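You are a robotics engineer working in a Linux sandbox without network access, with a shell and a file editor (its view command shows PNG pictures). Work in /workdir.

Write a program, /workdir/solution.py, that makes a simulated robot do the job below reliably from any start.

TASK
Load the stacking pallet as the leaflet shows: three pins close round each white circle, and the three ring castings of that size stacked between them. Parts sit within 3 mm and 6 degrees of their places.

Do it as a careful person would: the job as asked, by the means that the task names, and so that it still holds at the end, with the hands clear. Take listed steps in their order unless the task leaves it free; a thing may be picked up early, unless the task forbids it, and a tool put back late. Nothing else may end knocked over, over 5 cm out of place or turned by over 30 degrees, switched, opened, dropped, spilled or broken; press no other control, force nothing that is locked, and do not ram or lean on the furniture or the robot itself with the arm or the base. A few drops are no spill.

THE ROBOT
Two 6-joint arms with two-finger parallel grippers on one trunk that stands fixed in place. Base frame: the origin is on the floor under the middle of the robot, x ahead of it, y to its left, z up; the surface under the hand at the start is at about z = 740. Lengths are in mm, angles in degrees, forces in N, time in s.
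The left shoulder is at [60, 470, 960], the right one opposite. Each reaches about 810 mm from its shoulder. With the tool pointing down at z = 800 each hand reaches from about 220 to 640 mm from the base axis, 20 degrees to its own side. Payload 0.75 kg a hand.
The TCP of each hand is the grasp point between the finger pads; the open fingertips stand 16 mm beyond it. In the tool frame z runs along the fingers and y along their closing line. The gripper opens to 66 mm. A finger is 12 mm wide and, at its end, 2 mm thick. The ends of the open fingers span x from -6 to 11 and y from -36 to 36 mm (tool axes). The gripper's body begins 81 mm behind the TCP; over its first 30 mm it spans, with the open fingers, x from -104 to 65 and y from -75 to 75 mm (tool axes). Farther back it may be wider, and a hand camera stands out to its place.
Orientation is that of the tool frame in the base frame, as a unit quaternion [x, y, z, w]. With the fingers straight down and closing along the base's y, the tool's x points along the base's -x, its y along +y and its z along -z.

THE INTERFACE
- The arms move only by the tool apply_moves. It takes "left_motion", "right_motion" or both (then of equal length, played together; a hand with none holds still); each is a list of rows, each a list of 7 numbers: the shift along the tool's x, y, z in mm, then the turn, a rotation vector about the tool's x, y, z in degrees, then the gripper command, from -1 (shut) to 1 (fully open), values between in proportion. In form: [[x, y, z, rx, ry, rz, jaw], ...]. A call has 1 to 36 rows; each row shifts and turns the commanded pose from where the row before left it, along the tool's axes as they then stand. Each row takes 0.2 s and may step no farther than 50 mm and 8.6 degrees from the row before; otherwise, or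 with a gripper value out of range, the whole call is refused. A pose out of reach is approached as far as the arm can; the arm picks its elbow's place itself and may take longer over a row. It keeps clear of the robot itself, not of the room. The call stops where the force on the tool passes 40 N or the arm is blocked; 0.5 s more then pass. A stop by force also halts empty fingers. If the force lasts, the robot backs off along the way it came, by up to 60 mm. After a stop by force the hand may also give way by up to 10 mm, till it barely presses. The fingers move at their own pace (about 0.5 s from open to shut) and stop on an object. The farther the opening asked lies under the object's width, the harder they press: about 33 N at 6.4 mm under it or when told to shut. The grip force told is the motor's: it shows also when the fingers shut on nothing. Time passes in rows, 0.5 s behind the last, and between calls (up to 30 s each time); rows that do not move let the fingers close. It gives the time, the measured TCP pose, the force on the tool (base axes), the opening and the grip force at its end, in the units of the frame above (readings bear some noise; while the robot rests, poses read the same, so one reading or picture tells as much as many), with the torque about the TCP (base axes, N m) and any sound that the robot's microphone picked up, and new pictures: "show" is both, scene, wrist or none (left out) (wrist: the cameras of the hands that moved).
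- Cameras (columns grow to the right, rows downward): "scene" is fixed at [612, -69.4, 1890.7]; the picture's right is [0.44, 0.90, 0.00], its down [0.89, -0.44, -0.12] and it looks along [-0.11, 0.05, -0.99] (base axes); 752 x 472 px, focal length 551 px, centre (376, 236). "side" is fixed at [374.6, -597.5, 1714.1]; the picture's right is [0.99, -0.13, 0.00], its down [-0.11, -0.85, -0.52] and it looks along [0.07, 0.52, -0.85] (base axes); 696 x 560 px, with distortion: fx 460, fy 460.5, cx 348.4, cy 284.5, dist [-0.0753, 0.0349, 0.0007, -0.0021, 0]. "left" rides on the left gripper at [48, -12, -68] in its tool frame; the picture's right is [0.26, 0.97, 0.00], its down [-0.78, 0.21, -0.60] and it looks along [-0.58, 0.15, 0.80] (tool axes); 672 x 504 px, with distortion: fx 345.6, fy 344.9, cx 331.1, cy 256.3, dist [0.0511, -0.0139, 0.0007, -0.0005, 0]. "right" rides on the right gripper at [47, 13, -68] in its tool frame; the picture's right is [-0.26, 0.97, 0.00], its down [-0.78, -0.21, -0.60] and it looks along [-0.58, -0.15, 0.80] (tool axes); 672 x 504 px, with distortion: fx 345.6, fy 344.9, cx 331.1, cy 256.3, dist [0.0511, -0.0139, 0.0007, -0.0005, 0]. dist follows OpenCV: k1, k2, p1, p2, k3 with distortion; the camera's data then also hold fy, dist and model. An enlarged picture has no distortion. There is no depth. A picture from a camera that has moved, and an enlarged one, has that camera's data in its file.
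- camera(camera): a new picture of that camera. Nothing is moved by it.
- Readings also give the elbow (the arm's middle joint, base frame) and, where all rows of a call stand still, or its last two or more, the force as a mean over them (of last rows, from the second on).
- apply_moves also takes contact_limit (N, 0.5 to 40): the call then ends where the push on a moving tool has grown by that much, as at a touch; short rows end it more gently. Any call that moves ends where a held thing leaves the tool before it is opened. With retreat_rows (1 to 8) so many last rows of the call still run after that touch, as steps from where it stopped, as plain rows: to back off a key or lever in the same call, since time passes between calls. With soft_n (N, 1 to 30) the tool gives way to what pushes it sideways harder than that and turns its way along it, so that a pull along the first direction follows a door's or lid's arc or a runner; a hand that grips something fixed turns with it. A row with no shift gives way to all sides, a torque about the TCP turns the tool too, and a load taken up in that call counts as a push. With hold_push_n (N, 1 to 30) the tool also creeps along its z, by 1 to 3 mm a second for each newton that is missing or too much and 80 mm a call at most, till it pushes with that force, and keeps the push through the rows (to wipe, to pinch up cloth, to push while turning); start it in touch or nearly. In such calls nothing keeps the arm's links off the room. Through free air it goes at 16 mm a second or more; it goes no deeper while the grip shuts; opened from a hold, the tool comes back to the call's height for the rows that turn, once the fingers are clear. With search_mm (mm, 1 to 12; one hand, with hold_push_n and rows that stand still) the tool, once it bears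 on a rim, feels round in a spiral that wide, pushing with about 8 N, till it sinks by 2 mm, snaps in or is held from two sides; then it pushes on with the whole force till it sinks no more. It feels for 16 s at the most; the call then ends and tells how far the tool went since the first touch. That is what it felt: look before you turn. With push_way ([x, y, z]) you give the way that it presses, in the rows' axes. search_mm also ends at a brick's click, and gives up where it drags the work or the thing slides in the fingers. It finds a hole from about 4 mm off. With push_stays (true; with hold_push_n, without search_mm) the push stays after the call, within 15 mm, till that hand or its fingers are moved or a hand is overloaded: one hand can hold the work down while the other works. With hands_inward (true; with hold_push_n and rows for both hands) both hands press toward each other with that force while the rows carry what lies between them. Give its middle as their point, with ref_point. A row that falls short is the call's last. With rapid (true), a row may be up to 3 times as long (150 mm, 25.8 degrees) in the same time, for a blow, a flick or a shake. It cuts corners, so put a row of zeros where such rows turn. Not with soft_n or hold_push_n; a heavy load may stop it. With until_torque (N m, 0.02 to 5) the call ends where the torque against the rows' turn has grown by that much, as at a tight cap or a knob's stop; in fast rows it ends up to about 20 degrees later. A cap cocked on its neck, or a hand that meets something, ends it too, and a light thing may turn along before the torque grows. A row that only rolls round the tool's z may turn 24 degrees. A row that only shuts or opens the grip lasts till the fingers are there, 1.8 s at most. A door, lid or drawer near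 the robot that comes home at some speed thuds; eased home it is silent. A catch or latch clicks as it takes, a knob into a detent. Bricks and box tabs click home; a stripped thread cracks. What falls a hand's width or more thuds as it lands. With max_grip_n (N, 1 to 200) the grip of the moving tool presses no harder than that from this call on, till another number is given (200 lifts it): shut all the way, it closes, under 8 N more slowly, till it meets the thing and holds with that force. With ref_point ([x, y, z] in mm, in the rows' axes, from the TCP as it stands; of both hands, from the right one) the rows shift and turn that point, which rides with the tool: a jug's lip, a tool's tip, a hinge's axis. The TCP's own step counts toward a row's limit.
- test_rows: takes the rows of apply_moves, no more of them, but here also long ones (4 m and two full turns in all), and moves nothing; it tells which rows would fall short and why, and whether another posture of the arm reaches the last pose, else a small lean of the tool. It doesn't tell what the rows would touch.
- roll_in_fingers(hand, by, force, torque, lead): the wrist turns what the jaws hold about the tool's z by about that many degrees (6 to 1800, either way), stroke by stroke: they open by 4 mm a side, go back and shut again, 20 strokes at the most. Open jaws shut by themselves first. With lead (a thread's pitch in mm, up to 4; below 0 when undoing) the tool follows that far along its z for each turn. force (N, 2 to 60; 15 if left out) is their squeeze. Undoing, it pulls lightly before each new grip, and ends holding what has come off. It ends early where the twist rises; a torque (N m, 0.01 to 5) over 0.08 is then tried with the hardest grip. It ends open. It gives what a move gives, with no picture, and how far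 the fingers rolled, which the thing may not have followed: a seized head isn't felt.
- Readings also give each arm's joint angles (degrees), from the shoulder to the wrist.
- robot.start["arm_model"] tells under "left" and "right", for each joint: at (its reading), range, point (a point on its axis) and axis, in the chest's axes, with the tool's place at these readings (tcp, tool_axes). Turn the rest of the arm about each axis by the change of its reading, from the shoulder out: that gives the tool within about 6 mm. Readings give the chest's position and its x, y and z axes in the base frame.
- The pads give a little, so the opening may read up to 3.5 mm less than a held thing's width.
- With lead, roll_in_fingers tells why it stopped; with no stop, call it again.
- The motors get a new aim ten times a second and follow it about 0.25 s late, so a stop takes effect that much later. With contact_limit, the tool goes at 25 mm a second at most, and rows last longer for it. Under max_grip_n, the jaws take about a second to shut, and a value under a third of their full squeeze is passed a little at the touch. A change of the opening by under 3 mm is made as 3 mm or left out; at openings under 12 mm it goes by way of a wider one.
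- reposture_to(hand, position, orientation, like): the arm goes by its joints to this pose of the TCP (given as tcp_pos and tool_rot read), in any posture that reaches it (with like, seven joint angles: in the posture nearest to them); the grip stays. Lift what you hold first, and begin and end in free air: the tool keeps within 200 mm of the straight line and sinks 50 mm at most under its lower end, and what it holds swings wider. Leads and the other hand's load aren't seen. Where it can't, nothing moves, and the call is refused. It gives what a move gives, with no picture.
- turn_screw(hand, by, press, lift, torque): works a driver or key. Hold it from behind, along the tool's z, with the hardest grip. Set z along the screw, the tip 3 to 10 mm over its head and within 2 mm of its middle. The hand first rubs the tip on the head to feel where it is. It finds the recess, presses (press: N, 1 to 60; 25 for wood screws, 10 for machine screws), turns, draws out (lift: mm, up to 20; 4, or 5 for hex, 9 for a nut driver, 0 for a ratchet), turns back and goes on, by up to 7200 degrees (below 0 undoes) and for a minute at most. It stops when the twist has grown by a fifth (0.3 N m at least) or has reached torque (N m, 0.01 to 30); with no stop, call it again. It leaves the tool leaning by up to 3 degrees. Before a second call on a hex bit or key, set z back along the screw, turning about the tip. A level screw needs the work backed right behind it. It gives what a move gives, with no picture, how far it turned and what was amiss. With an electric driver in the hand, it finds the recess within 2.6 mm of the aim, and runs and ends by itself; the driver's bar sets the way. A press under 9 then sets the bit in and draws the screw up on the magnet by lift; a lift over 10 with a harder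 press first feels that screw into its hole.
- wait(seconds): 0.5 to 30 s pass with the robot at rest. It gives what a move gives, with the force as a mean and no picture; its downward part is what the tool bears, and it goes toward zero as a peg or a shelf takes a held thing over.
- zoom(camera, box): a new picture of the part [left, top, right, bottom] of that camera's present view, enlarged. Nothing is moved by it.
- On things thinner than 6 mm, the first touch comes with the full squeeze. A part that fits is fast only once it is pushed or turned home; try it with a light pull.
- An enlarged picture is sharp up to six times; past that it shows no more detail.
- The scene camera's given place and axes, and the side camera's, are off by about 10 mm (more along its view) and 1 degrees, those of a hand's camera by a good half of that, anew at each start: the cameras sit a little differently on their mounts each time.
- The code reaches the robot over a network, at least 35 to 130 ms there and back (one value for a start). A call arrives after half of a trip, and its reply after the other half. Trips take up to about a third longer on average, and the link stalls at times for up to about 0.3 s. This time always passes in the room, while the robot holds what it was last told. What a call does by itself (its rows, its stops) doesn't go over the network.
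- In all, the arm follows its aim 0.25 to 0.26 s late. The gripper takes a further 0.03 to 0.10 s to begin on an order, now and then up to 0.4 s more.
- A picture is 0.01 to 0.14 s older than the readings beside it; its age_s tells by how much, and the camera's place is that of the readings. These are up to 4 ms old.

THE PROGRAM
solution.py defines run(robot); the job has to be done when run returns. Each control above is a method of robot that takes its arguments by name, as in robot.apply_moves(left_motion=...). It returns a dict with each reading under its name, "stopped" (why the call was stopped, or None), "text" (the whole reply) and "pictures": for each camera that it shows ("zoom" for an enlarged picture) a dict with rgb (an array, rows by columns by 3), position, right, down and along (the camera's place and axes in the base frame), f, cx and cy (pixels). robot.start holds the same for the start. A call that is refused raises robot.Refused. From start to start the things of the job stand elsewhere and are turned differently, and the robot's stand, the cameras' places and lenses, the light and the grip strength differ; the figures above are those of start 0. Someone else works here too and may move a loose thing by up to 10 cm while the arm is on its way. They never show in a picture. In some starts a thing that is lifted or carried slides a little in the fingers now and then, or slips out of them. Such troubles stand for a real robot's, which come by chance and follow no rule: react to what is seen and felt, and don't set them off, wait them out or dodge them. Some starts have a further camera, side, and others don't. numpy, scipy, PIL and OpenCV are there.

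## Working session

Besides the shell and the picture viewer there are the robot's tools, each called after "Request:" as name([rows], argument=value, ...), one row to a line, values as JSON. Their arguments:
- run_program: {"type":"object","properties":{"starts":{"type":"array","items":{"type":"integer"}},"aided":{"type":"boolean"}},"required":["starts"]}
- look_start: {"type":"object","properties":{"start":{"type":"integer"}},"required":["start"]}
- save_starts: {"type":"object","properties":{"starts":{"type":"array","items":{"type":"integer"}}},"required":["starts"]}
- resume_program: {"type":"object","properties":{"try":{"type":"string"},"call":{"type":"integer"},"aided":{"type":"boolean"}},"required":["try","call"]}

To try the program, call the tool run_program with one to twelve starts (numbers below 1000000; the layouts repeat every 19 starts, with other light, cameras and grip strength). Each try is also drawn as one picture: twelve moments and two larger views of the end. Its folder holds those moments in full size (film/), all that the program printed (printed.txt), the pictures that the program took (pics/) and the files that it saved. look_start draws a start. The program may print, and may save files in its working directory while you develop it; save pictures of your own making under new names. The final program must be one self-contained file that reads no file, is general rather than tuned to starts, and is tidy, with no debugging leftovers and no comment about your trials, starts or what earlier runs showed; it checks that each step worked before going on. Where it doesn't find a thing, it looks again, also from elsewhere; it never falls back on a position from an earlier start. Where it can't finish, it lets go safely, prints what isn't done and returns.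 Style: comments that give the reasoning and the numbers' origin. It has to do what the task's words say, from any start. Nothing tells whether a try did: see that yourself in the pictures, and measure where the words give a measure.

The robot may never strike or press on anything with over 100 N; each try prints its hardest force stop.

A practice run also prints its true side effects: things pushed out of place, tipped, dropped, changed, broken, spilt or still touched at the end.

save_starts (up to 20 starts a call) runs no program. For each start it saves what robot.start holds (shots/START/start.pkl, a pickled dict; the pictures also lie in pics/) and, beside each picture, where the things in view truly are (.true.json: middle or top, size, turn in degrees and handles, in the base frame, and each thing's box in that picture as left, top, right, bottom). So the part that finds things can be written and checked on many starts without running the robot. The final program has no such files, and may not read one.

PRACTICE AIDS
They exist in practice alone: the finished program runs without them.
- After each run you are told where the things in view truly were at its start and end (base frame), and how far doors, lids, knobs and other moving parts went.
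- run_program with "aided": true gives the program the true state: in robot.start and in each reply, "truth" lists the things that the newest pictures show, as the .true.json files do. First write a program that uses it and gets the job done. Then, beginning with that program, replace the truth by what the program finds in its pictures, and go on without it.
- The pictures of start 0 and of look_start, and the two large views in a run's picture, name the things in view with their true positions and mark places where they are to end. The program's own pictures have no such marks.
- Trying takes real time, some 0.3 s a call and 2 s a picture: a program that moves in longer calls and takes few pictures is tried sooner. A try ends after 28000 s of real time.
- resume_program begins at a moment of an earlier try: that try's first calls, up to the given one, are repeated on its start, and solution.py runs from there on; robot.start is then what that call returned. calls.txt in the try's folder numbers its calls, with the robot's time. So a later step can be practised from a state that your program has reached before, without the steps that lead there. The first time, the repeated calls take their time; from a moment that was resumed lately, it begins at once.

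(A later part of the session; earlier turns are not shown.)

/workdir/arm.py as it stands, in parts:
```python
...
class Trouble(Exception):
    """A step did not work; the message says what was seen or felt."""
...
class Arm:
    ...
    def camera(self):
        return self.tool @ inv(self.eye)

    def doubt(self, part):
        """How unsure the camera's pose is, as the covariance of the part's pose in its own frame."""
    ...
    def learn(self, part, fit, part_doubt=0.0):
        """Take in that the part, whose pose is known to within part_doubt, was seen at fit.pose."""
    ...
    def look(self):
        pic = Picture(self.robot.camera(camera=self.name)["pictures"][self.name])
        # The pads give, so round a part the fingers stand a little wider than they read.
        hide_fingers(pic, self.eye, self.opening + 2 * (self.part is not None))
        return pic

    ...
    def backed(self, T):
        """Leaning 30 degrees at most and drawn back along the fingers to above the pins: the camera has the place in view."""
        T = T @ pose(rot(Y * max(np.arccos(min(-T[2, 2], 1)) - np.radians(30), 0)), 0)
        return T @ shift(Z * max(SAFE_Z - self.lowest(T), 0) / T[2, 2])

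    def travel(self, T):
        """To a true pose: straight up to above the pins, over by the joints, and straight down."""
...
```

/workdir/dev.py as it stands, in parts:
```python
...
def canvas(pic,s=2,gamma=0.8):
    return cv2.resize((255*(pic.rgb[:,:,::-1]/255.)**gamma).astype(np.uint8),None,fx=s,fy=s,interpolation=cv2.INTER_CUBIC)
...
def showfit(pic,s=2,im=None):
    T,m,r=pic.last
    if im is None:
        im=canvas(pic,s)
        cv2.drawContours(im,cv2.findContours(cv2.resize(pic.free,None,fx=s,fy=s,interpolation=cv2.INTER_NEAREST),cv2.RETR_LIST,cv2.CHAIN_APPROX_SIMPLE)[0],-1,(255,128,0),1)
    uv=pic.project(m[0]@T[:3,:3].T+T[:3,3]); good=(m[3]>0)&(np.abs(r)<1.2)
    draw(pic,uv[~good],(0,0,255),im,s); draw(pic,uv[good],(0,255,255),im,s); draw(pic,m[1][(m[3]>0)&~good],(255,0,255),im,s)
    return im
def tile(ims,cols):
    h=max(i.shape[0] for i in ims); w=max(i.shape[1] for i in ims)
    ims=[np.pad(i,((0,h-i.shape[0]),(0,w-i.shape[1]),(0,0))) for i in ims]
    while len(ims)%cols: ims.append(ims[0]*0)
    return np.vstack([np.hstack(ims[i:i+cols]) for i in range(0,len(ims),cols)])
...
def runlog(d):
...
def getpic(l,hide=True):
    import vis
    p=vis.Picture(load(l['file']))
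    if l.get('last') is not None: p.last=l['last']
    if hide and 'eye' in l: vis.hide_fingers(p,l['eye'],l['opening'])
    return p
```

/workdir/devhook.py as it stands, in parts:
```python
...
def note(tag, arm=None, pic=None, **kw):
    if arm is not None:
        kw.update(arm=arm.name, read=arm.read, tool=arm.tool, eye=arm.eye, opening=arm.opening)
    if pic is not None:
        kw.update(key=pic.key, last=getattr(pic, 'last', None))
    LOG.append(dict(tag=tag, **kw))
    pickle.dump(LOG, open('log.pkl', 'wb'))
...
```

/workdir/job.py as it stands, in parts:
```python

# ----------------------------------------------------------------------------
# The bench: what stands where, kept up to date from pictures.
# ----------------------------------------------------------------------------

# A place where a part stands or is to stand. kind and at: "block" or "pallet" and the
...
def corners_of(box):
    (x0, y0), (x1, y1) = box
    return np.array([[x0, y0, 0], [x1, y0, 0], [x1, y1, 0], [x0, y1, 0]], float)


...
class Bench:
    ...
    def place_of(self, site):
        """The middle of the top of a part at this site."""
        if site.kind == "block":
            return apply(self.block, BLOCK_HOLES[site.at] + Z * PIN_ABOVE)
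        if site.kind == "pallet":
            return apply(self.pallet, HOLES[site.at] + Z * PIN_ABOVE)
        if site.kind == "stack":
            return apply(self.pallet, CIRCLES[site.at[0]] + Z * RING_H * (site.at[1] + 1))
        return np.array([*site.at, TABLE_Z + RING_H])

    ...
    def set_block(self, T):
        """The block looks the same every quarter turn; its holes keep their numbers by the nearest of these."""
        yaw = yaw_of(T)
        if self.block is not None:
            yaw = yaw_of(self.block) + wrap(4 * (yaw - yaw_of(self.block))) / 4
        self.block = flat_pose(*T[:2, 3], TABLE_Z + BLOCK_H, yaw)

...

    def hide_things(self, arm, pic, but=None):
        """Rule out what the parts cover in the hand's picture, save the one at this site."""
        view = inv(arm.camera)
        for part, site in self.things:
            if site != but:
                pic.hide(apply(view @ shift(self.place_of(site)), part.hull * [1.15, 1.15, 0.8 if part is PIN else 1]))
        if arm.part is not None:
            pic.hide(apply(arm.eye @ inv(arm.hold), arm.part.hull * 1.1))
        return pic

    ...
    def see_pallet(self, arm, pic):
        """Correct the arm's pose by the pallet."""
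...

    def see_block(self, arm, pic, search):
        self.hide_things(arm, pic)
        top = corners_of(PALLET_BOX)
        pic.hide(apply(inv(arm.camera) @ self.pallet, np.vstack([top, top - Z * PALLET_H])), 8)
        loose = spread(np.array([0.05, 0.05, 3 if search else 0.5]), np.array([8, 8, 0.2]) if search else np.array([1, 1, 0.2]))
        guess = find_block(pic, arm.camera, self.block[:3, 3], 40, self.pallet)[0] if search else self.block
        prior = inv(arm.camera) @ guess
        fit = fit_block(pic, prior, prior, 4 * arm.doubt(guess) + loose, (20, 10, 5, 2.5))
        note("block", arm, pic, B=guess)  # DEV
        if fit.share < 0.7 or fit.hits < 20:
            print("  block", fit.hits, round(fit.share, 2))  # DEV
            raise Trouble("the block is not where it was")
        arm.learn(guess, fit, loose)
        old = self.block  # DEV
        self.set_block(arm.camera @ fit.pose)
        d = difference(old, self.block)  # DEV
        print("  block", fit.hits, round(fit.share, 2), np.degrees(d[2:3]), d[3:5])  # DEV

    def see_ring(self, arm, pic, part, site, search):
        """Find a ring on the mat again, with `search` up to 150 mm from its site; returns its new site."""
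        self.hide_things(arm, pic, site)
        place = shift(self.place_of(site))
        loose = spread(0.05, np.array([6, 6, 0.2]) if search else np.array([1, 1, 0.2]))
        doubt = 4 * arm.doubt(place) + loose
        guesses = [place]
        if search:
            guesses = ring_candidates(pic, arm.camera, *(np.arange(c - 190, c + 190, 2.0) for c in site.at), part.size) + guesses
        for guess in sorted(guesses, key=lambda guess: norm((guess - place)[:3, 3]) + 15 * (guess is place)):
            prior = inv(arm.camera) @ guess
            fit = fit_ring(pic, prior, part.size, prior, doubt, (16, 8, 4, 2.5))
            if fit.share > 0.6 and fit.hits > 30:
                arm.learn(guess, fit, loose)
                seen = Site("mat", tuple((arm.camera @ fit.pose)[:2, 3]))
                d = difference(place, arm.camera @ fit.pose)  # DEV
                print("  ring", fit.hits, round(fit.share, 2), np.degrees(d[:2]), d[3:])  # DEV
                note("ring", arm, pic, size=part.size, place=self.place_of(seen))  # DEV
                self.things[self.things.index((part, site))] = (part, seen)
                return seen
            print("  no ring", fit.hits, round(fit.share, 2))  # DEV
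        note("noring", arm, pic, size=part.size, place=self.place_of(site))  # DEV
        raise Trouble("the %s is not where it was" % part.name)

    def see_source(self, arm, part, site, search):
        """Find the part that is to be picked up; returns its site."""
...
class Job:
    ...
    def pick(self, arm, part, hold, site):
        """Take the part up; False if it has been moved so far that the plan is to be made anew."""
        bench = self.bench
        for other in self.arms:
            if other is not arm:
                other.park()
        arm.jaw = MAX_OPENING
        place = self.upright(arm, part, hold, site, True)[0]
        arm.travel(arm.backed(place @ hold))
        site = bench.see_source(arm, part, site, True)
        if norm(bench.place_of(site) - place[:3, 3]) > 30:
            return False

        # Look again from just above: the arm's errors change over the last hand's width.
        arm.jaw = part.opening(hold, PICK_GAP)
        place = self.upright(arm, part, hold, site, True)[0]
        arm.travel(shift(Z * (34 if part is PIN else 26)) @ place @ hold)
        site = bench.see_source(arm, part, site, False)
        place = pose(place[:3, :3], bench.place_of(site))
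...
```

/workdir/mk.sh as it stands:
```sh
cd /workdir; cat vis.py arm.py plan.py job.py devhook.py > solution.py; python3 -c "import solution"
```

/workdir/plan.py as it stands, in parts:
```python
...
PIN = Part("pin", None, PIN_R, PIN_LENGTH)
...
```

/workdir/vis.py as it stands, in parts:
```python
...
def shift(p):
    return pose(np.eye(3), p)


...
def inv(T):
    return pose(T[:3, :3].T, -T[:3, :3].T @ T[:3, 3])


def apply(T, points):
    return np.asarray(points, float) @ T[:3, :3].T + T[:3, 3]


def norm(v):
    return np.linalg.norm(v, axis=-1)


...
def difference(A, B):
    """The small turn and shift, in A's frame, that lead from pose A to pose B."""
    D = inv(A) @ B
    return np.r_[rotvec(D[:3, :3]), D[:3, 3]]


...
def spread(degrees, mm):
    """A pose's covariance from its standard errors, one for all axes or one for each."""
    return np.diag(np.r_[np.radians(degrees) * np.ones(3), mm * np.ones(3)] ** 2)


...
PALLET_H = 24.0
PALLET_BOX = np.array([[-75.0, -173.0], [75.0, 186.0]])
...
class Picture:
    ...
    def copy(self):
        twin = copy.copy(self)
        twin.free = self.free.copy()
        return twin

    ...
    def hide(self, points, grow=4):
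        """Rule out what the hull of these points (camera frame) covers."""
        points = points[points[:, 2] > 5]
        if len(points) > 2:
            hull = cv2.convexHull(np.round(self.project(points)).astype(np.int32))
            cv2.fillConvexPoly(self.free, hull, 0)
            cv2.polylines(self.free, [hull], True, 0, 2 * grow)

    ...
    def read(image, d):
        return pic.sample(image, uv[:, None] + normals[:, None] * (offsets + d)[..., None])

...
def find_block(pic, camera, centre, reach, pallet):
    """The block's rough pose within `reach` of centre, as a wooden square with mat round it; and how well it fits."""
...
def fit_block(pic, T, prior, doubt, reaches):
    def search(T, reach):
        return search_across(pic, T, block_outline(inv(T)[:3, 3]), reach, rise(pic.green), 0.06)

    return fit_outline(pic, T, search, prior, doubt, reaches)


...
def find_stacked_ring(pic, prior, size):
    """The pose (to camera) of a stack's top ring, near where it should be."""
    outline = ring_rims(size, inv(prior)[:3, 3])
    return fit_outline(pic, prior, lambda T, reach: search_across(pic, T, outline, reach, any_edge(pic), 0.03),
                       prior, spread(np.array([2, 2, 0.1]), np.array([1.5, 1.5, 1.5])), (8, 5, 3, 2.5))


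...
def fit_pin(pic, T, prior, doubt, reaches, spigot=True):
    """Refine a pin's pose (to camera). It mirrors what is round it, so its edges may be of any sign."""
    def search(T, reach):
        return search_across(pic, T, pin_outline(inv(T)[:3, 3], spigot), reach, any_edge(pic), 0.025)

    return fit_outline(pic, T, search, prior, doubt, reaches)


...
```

Request:
run_program(starts=[0,1])

```text
start 0: the program ran to its end; ended at 282 s after 95 calls; force stops 0; side effects: none; picture: runs/015_start0/film.png
truly, at the start (base frame, mm): locating pin middle [330.0, -163.0, 781.0], turned -77.0 degrees; locating pin middle [340.0, -206.0, 781.0], turned -77.0 degrees; locating pin middle [350.0, -249.0, 781.0], turned -77.0 degrees; locating pin middle [373.0, -153.0, 781.0], turned -77.0 degrees; locating pin middle [383.0, -196.0, 781.0], turned -77.0 degrees; locating pin middle [393.0, -239.0, 781.0], turned -77.0 degrees; locating pin middle [416.0, -143.0, 781.0], turned -77.0 degrees; locating pin middle [426.0, -186.0, 781.0], turned -77.0 degrees; locating pin middle [436.0, -229.0, 781.0], turned -77.0 degrees; large ring casting middle [441.0, 275.0, 748.0], turned -93.0 degrees; large ring casting middle [592.0, 445.0, 748.0], turned 88.0 degrees; large ring casting middle [407.0, -435.0, 748.0], turned -32.0 degrees; medium ring casting middle [383.0, 384.0, 748.0], turned -121.0 degrees; medium ring casting middle [582.0, 312.0, 748.0], turned -65.0 degrees; medium ring casting middle [659.0, -397.0, 748.0], turned -22.0 degrees; small ring casting middle [709.0, 407.0, 748.0], turned -93.0 degrees
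truly, at the end (base frame, mm): locating pin middle [570.0, 112.0, 784.0], turned -87.0 degrees; locating pin middle [340.0, -206.0, 781.0], turned -77.0 degrees; locating pin middle [350.0, -249.0, 781.0], turned -77.0 degrees; locating pin middle [495.0, 156.0, 784.0], turned -6.0 degrees; locating pin middle [383.0, -196.0, 781.0], turned -77.0 degrees; locating pin middle [393.0, -239.0, 781.0], turned -77.0 degrees; locating pin middle [416.0, -143.0, 781.0], turned -77.0 degrees; locating pin middle [426.0, -186.0, 781.0], turned -77.0 degrees; locating pin middle [436.0, -229.0, 781.0], turned -77.0 degrees; large ring casting middle [441.0, 275.0, 748.0], turned -93.0 degrees; large ring casting middle [592.0, 445.0, 748.0], turned 88.0 degrees; large ring casting middle [407.0, -435.0, 748.0], turned -32.0 degrees; medium ring casting middle [383.0, 384.0, 748.0], turned -121.0 degrees; medium ring casting middle [582.0, 312.0, 748.0], turned -65.0 degrees; medium ring casting middle [659.0, -397.0, 748.0], turned -22.0 degrees; small ring casting middle [709.0, 407.0, 748.0], turned -93.0 degrees
0), (1, 661.0, -396.0), (1, 584.0, 315.0), (1, 384.0, 387.0), (2, 711.0, 411.0), (2, 532.0, -259.0), (2, 708.0, 279.0), (0, 594.0, 447.0)]
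plan pin Site(kind='pallet', at=2) direct 1.4 whole 1.4 right tilt 39 block 8 -> pallet 2
  block 2 0.11
TROUBLE the block is not where it was
  survey 0.82 [(0, 409.0, -433.0), (1, 661.0, -396.0), (1, 584.0, 315.0), (1, 385.0, 387.0), (2, 711.0, 411.0), (2, 708.0, 279.0), (2, 532.0, -259.0), (0, 594.0, 447.0), (0, 443.0, 278.0)]
plan pin Site(kind='pallet', at=2) direct 1.4 whole 1.4 right tilt 39 block 8 -> pallet 2
  block 2 0.06
TROUBLE the block is not where it was
  survey 0.83 [(0, 409.0, -433.0), (1, 661.0, -396.0), (1, 584.0, 315.0), (1, 385.0, 387.0), (2, 532.0, -259.0), (0, 594.0, 447.0), (0, 443.0, 278.0), (2, 708.0, 279.0), (2, 711.0, 410.0)]
plan pin Site(kind='pallet', at=2) direct 1.4 whole 1.4 right tilt 39 block 8 -> pallet 2
  block 1 0.03
TROUBLE the block is not where it was
  survey 0.82 [(0, 409.0, -433.0), (0, 443.0, 278.0), (1, 661.0, -396.0), (1, 584.0, 316.0), (1, 385.0, 387.0), (2, 711.0, 410.0), (2, 532.0, -259.0), (2, 709.0, 279.0), (0, 594.0, 447.0)]
plan pin Site(kind='pallet', at=2) direct 1.4 whole 1.4 right tilt 39 block 8 -> pallet 2
  block 0 0.0
TROUBLE the block is not where it was
  survey 0.82 [(0, 409.0, -433.0), (1, 661.0, -396.0), (1, 584.0, 315.0), (2, 532.0, -259.0), (1, 385.0, 387.0), (0, 594.0, 447.0), (0, 443.0, 278.0), (2, 708.0, 279.0), (2, 711.0, 412.0)]
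plan pin Site(kind='pallet', at=2) direct 1.4 whole 1.4 right tilt 39 block 8 -> pallet 2
  block 1 0.03
TROUBLE the block is not where it was
  survey 0.82 [(0, 409.0, -433.0), (1, 661.0, -396.0), (1, 385.0, 387.0), (1, 584.0, 316.0), (2, 532.0, -258.0), (2, 709.0, 279.0), (0, 444.0, 278.0), (2, 711.0, 410.0), (0, 594.0, 447.0)]
plan pin Site(kind='pallet', at=2) direct 1.4 whole 1.4 right tilt 39 block 8 -> pallet 2
  block 0 0.0
TROUBLE the block is not where it was
  survey 0.81 [(0, 409.0, -433.0), (1, 661.0, -396.0), (1, 584.0, 315.0), (1, 384.0, 388.0), (2, 711.0, 410.0), (2, 532.0, -258.0), (2, 709.0, 278.0), (0, 444.0, 278.0), (0, 594.0, 447.0)]
plan pin Site(kind='pallet', at=2) direct 1.4 whole 1.4 right tilt 39 block 8 -> pallet 2
  block 0 0.0
TROUBLE the block is not where it was
  survey 0.82 [(0, 409.0, -433.0), (1, 661.0, -396.0), (1, 584.0, 316.0), (1, 385.0, 387.0), (2, 709.0, 279.0), (2, 532.0, -259.0), (0, 594.0, 448.0), (2, 711.0, 410.0), (0, 444.0, 278.0)]
NOT DONE no pin came to its place
END 2

start 1: the program ran to its end; ended at 379 s after 155 calls; force stops 0; side effects: none; picture: runs/015_start1/film.png
truly, at the start (base frame, mm): locating pin middle [452.0, -223.0, 781.0], turned -82.0 degrees; locating pin middle [459.0, -267.0, 781.0], turned -82.0 degrees; locating pin middle [465.0, -310.0, 781.0], turned -82.0 degrees; locating pin middle [496.0, -217.0, 781.0], turned -82.0 degrees; locating pin middle [502.0, -261.0, 781.0], turned -82.0 degrees; locating pin middle [508.0, -304.0, 781.0], turned -82.0 degrees; locating pin middle [540.0, -211.0, 781.0], turned -82.0 degrees; locating pin middle [546.0, -254.0, 781.0], turned -82.0 degrees; locating pin middle [552.0, -298.0, 781.0], turned -82.0 degrees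; large ring casting middle [436.0, 231.0, 748.0], turned -90.0 degrees; large ring casting middle [580.0, 385.0, 748.0], turned -50.0 degrees; large ring casting middle [464.0, -443.0, 748.0], turned -102.0 degrees; medium ring casting middle [329.0, 381.0, 748.0], turned -76.0 degrees; medium ring casting middle [546.0, 243.0, 748.0], turned -38.0 degrees; medium ring casting middle [650.0, -405.0, 748.0], turned -37.0 degrees; small ring casting middle [751.0, 392.0, 748.0], turned -85.0 degrees
truly, at the end (base frame, mm): locating pin middle [570.0, 112.0, 784.0], turned -3.0 degrees; locating pin middle [458.0, -267.0, 781.0], turned -82.0 degrees; locating pin middle [465.0, -311.0, 781.0], turned -82.0 degrees; locating pin middle [495.0, 155.0, 784.0], turned 29.0 degrees; locating pin middle [502.0, -261.0, 781.0], turned -82.0 degrees; locating pin middle [508.0, -304.0, 781.0], turned -82.0 degrees; locating pin middle [539.0, -211.0, 781.0], turned -82.0 degrees; locating pin middle [545.0, -254.0, 781.0], turned -82.0 degrees; locating pin middle [552.0, -298.0, 781.0], turned -82.0 degrees; large ring casting middle [436.0, 231.0, 748.0], turned -90.0 degrees; large ring casting middle [580.0, 385.0, 748.0], turned -50.0 degrees; large ring casting middle [464.0, -443.0, 748.0], turned -102.0 degrees; medium ring casting middle [329.0, 381.0, 748.0], turned -76.0 degrees; medium ring casting middle [546.0, 243.0, 748.0], turned -38.0 degrees; medium ring casting middle [650.0, -405.0, 748.0], turned -37.0 degrees; small ring casting middle [751.0, 392.0, 748.0], turned -85.0 degrees
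), (2, 753.0, 396.0), (2, 637.0, -221.0), (2, 740.0, 300.0), (0, 436.0, 234.0), (0, 465.0, -439.0)]
plan pin Site(kind='pallet', at=2) direct 1.2 whole 1.2 right tilt 39 block 8 -> pallet 2
  block 15 0.62
TROUBLE the block is not where it was
  survey 0.78 [(1, 547.0, 247.0), (1, 652.0, -403.0), (1, 330.0, 385.0), (2, 638.0, -221.0), (2, 741.0, 300.0), (0, 436.0, 234.0), (0, 580.0, 388.0), (2, 753.0, 396.0), (0, 465.0, -440.0)]
plan pin Site(kind='pallet', at=2) direct 1.2 whole 1.2 right tilt 39 block 8 -> pallet 2
  block 17 0.74
TROUBLE the block is not where it was
  survey 0.78 [(0, 581.0, 389.0), (1, 547.0, 247.0), (1, 652.0, -403.0), (1, 330.0, 385.0), (2, 740.0, 300.0), (2, 637.0, -221.0), (0, 436.0, 234.0), (2, 753.0, 396.0), (0, 465.0, -440.0)]
plan pin Site(kind='pallet', at=2) direct 1.2 whole 1.2 right tilt 39 block 8 -> pallet 2
  block 17 0.74
TROUBLE the block is not where it was
  survey 0.78 [(1, 547.0, 247.0), (1, 652.0, -403.0), (1, 330.0, 385.0), (2, 740.0, 300.0), (2, 637.0, -221.0), (0, 436.0, 234.0), (2, 753.0, 396.0), (0, 580.0, 388.0), (0, 464.0, -439.0)]
plan pin Site(kind='pallet', at=2) direct 1.2 whole 1.2 right tilt 39 block 8 -> pallet 2
  block 13 0.5
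TROUBLE the block is not where it was
  survey 0.78 [(1, 547.0, 247.0), (1, 652.0, -403.0), (1, 330.0, 385.0), (2, 740.0, 300.0), (2, 752.0, 395.0), (2, 637.0, -220.0), (0, 436.0, 234.0), (0, 580.0, 388.0), (0, 464.0, -439.0)]
plan pin Site(kind='pallet', at=2) direct 1.2 whole 1.2 right tilt 39 block 8 -> pallet 2
  block 21 1.0 [4.5] [4.  1.2]
  block 12 1.0
TROUBLE the block is not where it was
  survey 0.78 [(0, 581.0, 388.0), (1, 652.0, -403.0), (1, 547.0, 247.0), (1, 330.0, 385.0), (2, 740.0, 300.0), (2, 753.0, 396.0), (2, 638.0, -221.0), (0, 436.0, 234.0), (0, 465.0, -440.0)]
plan pin Site(kind='pallet', at=2) direct 1.2 whole 1.2 right tilt 39 block 8 -> pallet 2
  block 16 0.64
TROUBLE the block is not where it was
  survey 0.78 [(0, 581.0, 388.0), (0, 436.0, 234.0), (1, 652.0, -403.0), (1, 547.0, 247.0), (1, 330.0, 385.0), (2, 740.0, 300.0), (2, 753.0, 395.0), (2, 637.0, -221.0), (0, 465.0, -440.0)]
plan pin Site(kind='pallet', at=2) direct 1.2 whole 1.2 right tilt 39 block 8 -> pallet 2
  block 18 0.72
TROUBLE the block is not where it was
  survey 0.78 [(0, 581.0, 388.0), (0, 436.0, 234.0), (1, 548.0, 247.0), (1, 652.0, -403.0), (1, 330.0, 385.0), (2, 752.0, 396.0), (2, 637.0, -221.0), (2, 741.0, 300.0), (0, 465.0, -439.0)]
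NOT DONE no pin came to its place
END 2
```

```bash
cd /workdir && head -50 runs/015_start0/printed.txt | cut -c1-220; echo; head -60 runs/015_start1/printed.txt | cut -c1-220
cat > t3.py <<'E'
import sys; from dev import *
L=runlog(sys.argv[1]); tag=sys.argv[2]; idx=[int(x) for x in sys.argv[3].split(',')]
S=[l for l in L if l['tag']==tag]
ims=[]
for i in idx:
    l=S[i]; p=getpic(l); ims.append(showfit(p,s=1) if l.get('last') is not None else canvas(p,1))
cv2.imwrite('v/a.png',tile(ims,int(sys.argv[4]) if len(sys.argv)>4 else 3))
print(len(S))
E
python3 t3.py runs/015_start0 block 0,1,2,3,4,5
```

```text
first left 0.99 (375, np.float64(0.92))
first right 1.0 (330, np.float64(0.88))
  camera scene 575 1.0
  survey 0.82 [(0, 409.0, -433.0), (1, 661.0, -396.0), (1, 384.0, 387.0), (1, 584.0, 316.0), (2, 532.0, -259.0), (2, 709.0, 279.0), (2, 711.0, 412.0), (0, 443.0, 278.0), (0, 594.0, 447.0)]
plan pin Site(kind='pallet', at=0) direct 1.2 whole 1.2 left tilt 39 block 2 -> pallet 0
  block 60 0.98 [0.1] [1.6 0.4]
  block 37 0.97 [-0.] [-0. -0.]
  grip at [ 0.4 -0.6 -0.1]
  lifted 12.7 12.7 33.4
  held 53 0.96 [ 0.2 -1.4] [-0.4 -0.1 -0.6]
  held 50 0.91 [0.9 0. ] [-0.2 -0.4 -0.1]
  pallet True 440 0.93 [ 0.2 -0.2  0.2] [-1.3 -0.1 -0.5]
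  held 53 0.96 [-0.1 -0.4] [-0.4  0.1 -0.2]
  pallet True 368 0.92 [ 0.1 -0.1  0. ] [ 0.  -0.   0.3]
  feel [ 1.2  0.3 -7.6]
  push [  1.1   0.7 -16.4]
  pallet True 375 0.94 [-0. -0.  0.] [-0.2  0.1 -0.3]
  placed 57 1.0 [-0.1  0.2] [ 0.   0.1 -0.3]
plan pin Site(kind='pallet', at=1) direct 1.5 whole 1.5 left tilt 39 block 5 -> pallet 1
  block 55 0.98 [0.] [-0.6  0. ]
  block 26 0.87 [-0.] [ 0. -0.]
  grip at [1.4 0.3 2.1]
  lifted 12.7 12.7 33.0
  held 52 0.95 [-0.2 -1.7] [-0.6  0.  -0.5]
  held 52 0.93 [ 0.2 -0.3] [-0.3 -0.1 -0.1]
  pallet True 149 0.93 [-0.3  0.  -0. ] [ 0.1 -0.3  0.7]
  held 55 0.98 [-0.1 -0.2] [-0.1  0.  -0.1]
  pallet False 57 0.89 [ 0.   0.  -0.1] [-0.1 -0.1 -0.1]
  feel [ 2.7 -0.9 -2.7]
  push [  2.8  -0.4 -16.1]
  pallet False 38 0.9 [ 0. -0. -0.] [-0.2 -0.  -0.1]
  placed 46 0.9 [-0.  -0.1] [ 0.   0.  -0.7]
plan pin Site(kind='pallet', at=2) direct 1.5 whole 1.5 right tilt 39 block 8 -> pallet 2
  block 2 0.08
TROUBLE the block is not where it was
  survey 0.82 [(0, 409.0, -433.0), (1, 661.0, -396.0), (1, 584.0, 316.0), (1, 385.0, 387.0), (2, 532.0, -259.0), (2, 709.0, 279.0), (0, 443.0, 278.0), (2, 711.0, 410.0), (0, 594.0, 447.0)]
plan pin Site(kind='pallet', at=2) direct 1.4 whole 1.4 right tilt 39 block 8 -> pallet 2
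  block 2 0.08
TROUBLE the block is not where it was
  survey 0.82 [(0, 409.0, -433.0), (1, 661.0, -396.0), (1, 584.0, 316.0), (1, 385.0, 387.0), (2, 532.0, -259.0), (2, 708.0, 279.0), (0, 444.0, 278.0), (2, 711.0, 410.0), (0, 594.0, 447.0)]
plan pin Site(kind='pallet', at=2) direct 1.4 whole 1.4 right tilt 39 block 8 -> pallet 2
  block 2 0.08
TROUBLE the block is not where it was
  survey 0.82 [(0, 409.0, -433.0), (0, 443.0, 278.0), (1, 661.0, -396.0), (1, 584.0, 315.0), (1, 384.0, 387.0), (2, 711.0, 411.0), (2, 532.0, -259.0), (2, 708.0, 279.0), (0, 594.0, 447.0)]
plan pin Site(kind='pallet', at=2) direct 1.4 whole 1.4 right tilt 39 block 8 -> pallet 2
  block 2 0.11
TROUBLE the block is not where it was
  survey 0.82 [(0, 409.0, -433.0), (1, 661.0, -396.0), (1, 584.0, 315.0), (1, 385.0, 387.0), (2, 711.0, 411.0), (2, 708.0, 279.0), (2, 532.0, -259.0), (0, 594.0, 447.0), (0, 443.0, 278.0)]
plan pin Site(kind='pallet', at=2) direct 1.4 whole 1.4 right tilt 39 block 8 -> pallet 2
  block 2 0.06

first left 1.0 (271, np.float64(0.94))
first right 0.99 (295, np.float64(0.81))
  camera scene 575 1.0
  survey 0.78 [(0, 581.0, 389.0), (0, 436.0, 234.0), (1, 652.0, -403.0), (1, 547.0, 247.0), (1, 330.0, 385.0), (2, 752.0, 396.0), (2, 741.0, 300.0), (2, 637.0, -221.0), (0, 465.0, -440.0)]
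plan pin Site(kind='pallet', at=0) direct inf whole 2.4 right tilt 24 block 2 -> pallet 12
  block 67 0.99 [1.1] [-3.1  5.9]
  block 61 1.0 [0.] [0. 0.]
  grip at [-1.3 -0.1 -1. ]
  lifted 12.7 12.7 33.0
  held 43 0.9 [-0.3 -1.4] [ 0.1  0.2 -0.1]
  held 44 0.92 [-0.   0.2] [ 0.2 -0.2 -0.2]
  pallet True 297 0.84 [ 0.  -0.1 -0. ] [ 0.1 -0.7  0.8]
  held 44 0.92 [-0.   0.2] [ 0.2 -0.  -0.1]
  pallet True 161 0.76 [-0.1 -0.   0. ] [-0.8 -0.1 -0.2]
  feel [ 0.6 -0.1 -5.3]
  push [  1.1  -0.2 -16.5]
  pallet True 197 0.77 [ 0.  0. -0.] [ 0.  -0.  -0.1]
  placed 55 0.87 [ 0.1 -0. ] [ 0.8  0.5 -2.1]
plan pin Site(kind='pallet', at=0) direct 0.2 whole 0.2 left tilt 27 pallet 12 -> pallet 0
  pallet True 327 0.93 [-0.1 -0.1  0. ] [-0.1  0.7  1.1]
  pallet True 237 0.91 [-0.  -0.  -0.1] [0.5 0.1 0.3]
  grip at [ 1.6  0.5 -0.1]
  lifted 12.7 12.7 33.1
  held 58 0.92 [-0.3 -1.7] [-1.1  0.1 -0.6]
  held 58 0.92 [ 0.2 -0. ] [-0.1 -0.2  0. ]
  pallet True 264 0.94 [-0.1  0.1  0. ] [-0.   0.7 -0.4]
  held 53 0.84 [-0.  -0.1] [-0.1  0.  -0. ]
  pallet True 111 0.83 [0.  0.  0.1] [-0.1  0.3 -0.9]
  feel [ 4.1 -1.3  0.2]
  feel [ 0.2  0.3 -2.1]
  feel [-0.7  0.2 -4.6]
  push [ -0.3   0.3 -14.4]
  pallet True 110 0.91 [-0. -0. -0.] [-0.1  0.1 -0.3]
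  placed 59 0.98 [-0.  0.] [-0.1  0.5  0.1]
plan pin Site(kind='pallet', at=1) direct inf whole 2.4 right tilt 24 block 5 -> pallet 12
  block 51 1.0 [0.2] [ 0.1 -0.4]
  block 30 0.94 [-0.1] [ 0.1 -0. ]
  grip at [ 0.9  0.4 -0.9]
  lifted 12.7 12.7 33.5
  held 40 0.82 [-1. -1.] [-0.2  0.2 -0. ]
  held 47 0.96 [-0.  -0.3] [-0.  -0.1 -0.1]
  pallet True 328 0.83 [ 0.1 -0.1  0.1] [-0.  -0.1  0. ]
  held 45 0.92 [ 0.1 -0.1] [-0.1 -0.1 -0.2]
  pallet True 172 0.75 [-0.1 -0.1 -0.1] [-0.2 -0.1  0.2]
  feel [ 2.7  0.2 -2.3]
  feel [ 1.7 -0.8 -6.2]
  push [  1.9  -0.4 -15.9]
  pallet True 249 0.84 [-0.   0.1  0.1] [ 0.3  0.  -0.1]
  placed 53 0.84 [ 0.1 -0.2] [ 0.8  0.3 -1.9]
plan pin Site(kind='pallet', at=1) direct 0.2 whole 0.2 left tilt 27 pallet 12 -> pallet 1
  pallet True 338 0.94 [ 0.  -0.1  0. ] [ 0.1 -0.7  0.5]
  pallet True 233 0.91 [-0.  0.  0.] [-0.2 -0.   0.1]
  grip at [-0.4  0.4 -1. ]
  lifted 12.7 12.7 32.5
  held 56 0.93 [ 0.1 -0.7] [-0.2 -0.1 -0. ]
  held 51 0.86 [-0.2 -0. ] [-0.1  0.2 -0.1]
  pallet True 137 0.91 [-0.3  0.3 -0.1] [0.8 0.5 0.8]
  held 47 0.76 [-0.1 -0.1] [-0.1  0.1 -0. ]
  pallet True 81 0.92 [-0.1 -0.1 -0. ] [ 0.4 -0.1 -0.2]
  feel [-0.1 -0.1 -7.2]
14
```

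View /workdir/v/a.png

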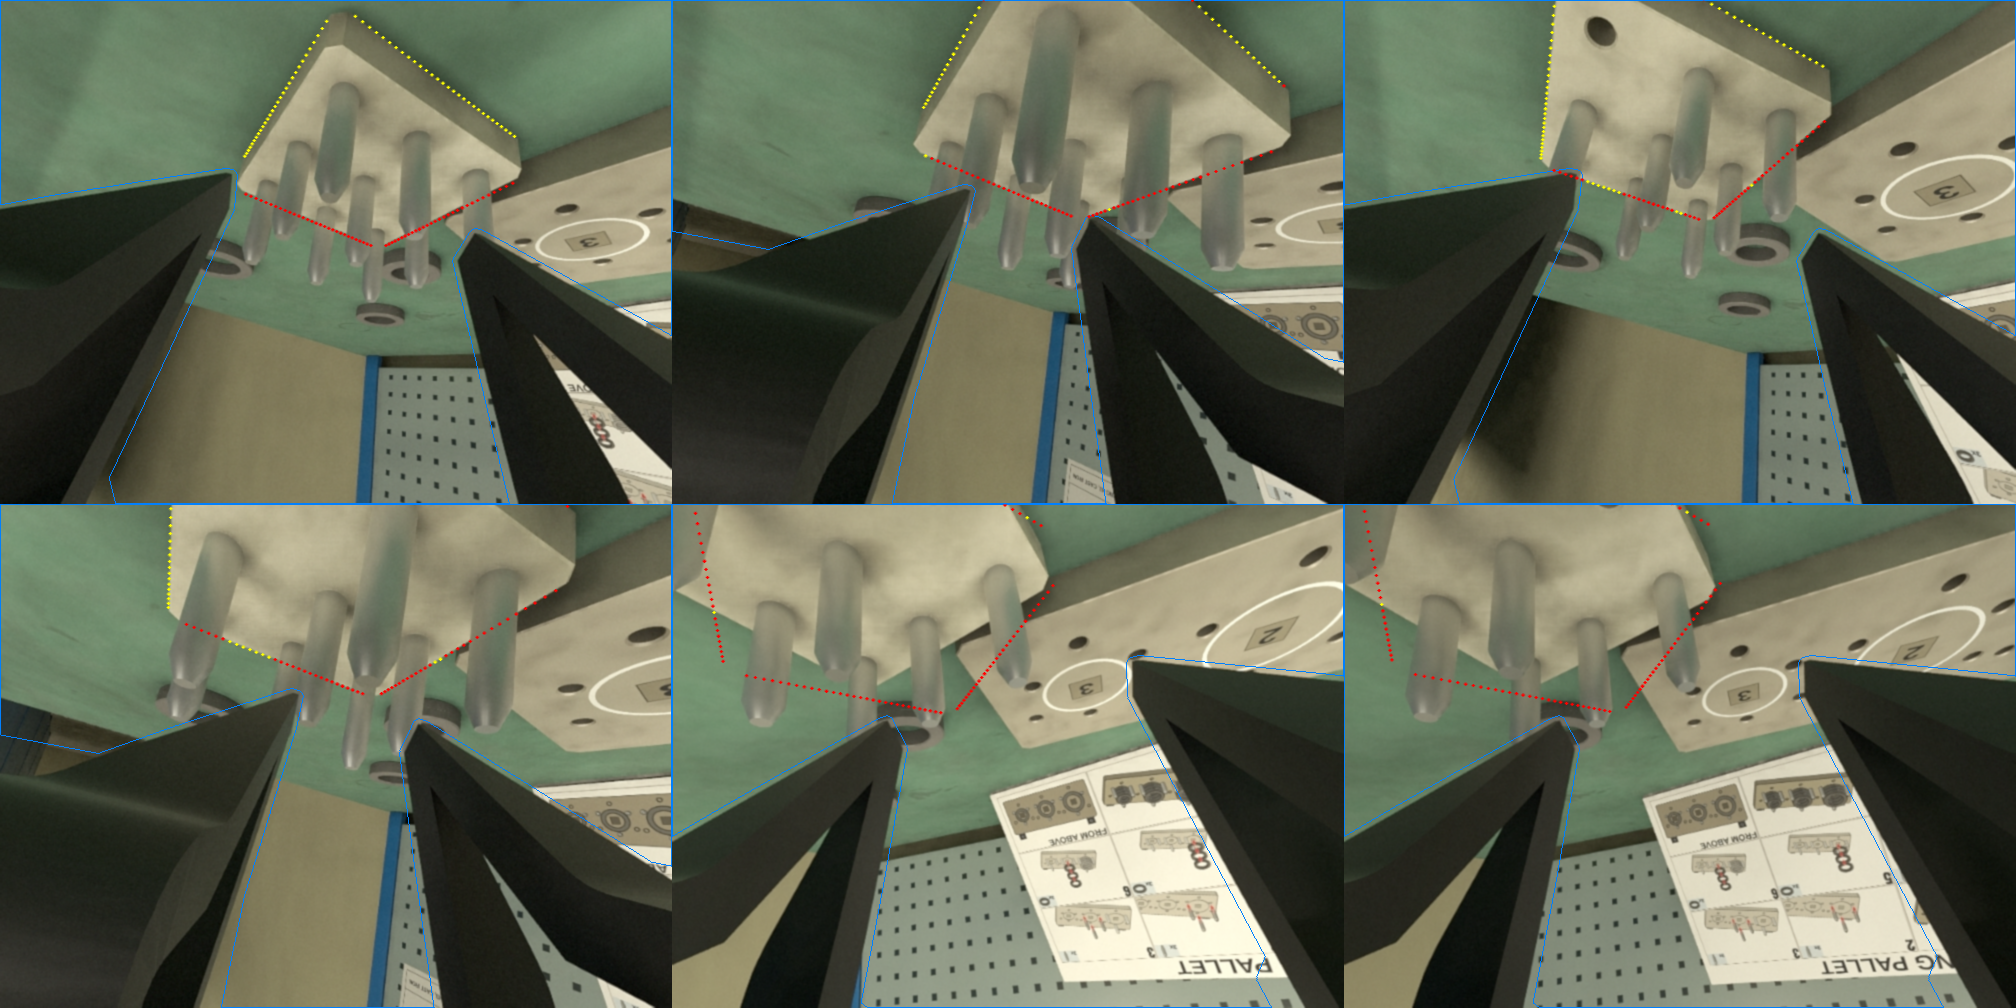

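```bash
cd /workdir && python3 - <<'E'
import re
s=open('job.py').read()
a=s.index('    def see_block(self'); b=s.index('    def see_ring(self')
s=s[:a]+'''    def see_block(self, arm, pic, search):
        """Correct the block's pose and the arm's by the block's edges; with `search` also if it has been moved."""
        pic = self.hide_things(arm, pic.copy())
        top = corners_of(PALLET_BOX)
        pic.hide(apply(inv(arm.camera) @ self.pallet, np.vstack([top, top - Z * PALLET_H])), 8)
        loose = spread(np.array([0.05, 0.05, 2 if search else 0.3]), np.array([5, 5, 0.2]) if search else np.array([0.5, 0.5, 0.2]))
        guess = self.block
        for _ in range(1 + search):
            prior = inv(arm.camera) @ guess
            fit = fit_block(pic, prior, prior, 4 * arm.doubt(guess) + loose, (24, 12, 5, 2.5) if search else (10, 5, 2.5))
            note("block", arm, pic, B=guess)  # DEV
            print("  block", fit.hits, round(fit.share, 2), end=" ")  # DEV
            if fit.share > 0.75 and fit.hits > (35 if search else 15):
                arm.learn(guess, fit, loose)
                old = self.block  # DEV
                self.set_block(arm.camera @ fit.pose)
                d = difference(old, self.block)  # DEV
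                print(np.degrees(d[2:3]), d[3:5])  # DEV
                return True
            guess = find_block(pic, arm.camera, self.block[:3, 3], 40, self.pallet)[0]
        return False

    def see_pin(self, arm, pic, site):
        """Whether a pin is seen standing at this site, within 3 mm and 5 degrees."""
        prior = inv(arm.camera) @ shift(self.place_of(site))
        pic = self.hide_things(arm, pic.copy(), site, nearer=True)
        fit = fit_pin(pic, prior, prior, spread(np.array([1, 1, 0.1]), np.array([1, 1, 3])), (8, 5, 2.5), False)
        d = difference(prior, fit.pose)
        print("  pin", fit.hits, round(fit.share, 2), np.degrees(d[:2]), d[3:])  # DEV
        note("pin", arm, pic, place=self.place_of(site))  # DEV
        return fit.share > 0.5 and norm(d[3:]) < 3 and norm(d[:2]) < np.radians(5)

'''+s[b:]
a=s.index('        if site.kind == "block":\n            self.see_block'); b=s.index('\n\n# ----------------------------------------------------------------------------\n# The job')
s=s[:a]+'''        holder_seen = self.see_block(arm, pic, search) if site.kind == "block" else self.see_pallet(arm, pic)
        if not (holder_seen if search else self.see_pin(arm, pic, site)):
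            raise Trouble("the pin in the %s is not where it was" % site.kind)
        return site

    def see_placed(self, arm, part, site):
        """Whether the part is seen at its site on the pallet, within 3 mm and 5 degrees."""
        pic = arm.look()
        self.see_pallet(arm, pic)
        if part is PIN:
            return self.see_pin(arm, pic, site)
        prior = inv(arm.camera) @ shift(self.place_of(site))
        fit = find_stacked_ring(pic, prior, part.size)
        d = difference(prior, fit.pose)
        print("  placed", fit.hits, round(fit.share, 2), np.degrees(d[:2]), d[3:])  # DEV
        note("placed", arm, pic, part=part.name, place=self.place_of(site))  # DEV
        return fit.share > 0.4 and norm(d[3:]) < 3 and norm(d[:2]) < np.radians(5)
'''+s[b:]
s=s.replace('''    def hide_things(self, arm, pic, but=None):
        """Rule out what the parts cover in the hand's picture, save the one at this site."""
        view = inv(arm.camera)
        for part, site in self.things:
            if site != but:
''','''    def hide_things(self, arm, pic, but=None, nearer=False):
        """Rule out what the parts cover in the hand's picture, save the one at this site (nearer: and those behind it)."""
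        view = inv(arm.camera)
        reach = norm(self.place_of(but)[:2] - arm.camera[:2, 3]) if nearer else np.inf
        for part, site in self.things:
            if site != but and norm(self.place_of(site)[:2] - arm.camera[:2, 3]) - part.radius < reach:
''')
s=s.replace('''        arm.travel(arm.backed(place @ hold))
        site = bench.see_source(arm, part, site, True)
''','''        view = arm.backed(place @ hold)
        if site.kind == "block":
            # The camera looks ahead: it has the whole block in view from 70 mm before its middle.
            view[:2, 3] = bench.block[:2, 3] - 70 * place[:2, 0]
        arm.travel(view)
        site = bench.see_source(arm, part, site, True)
''')
open('job.py','w').write(s)
E
sh mk.sh
```

```text
(no output)
```

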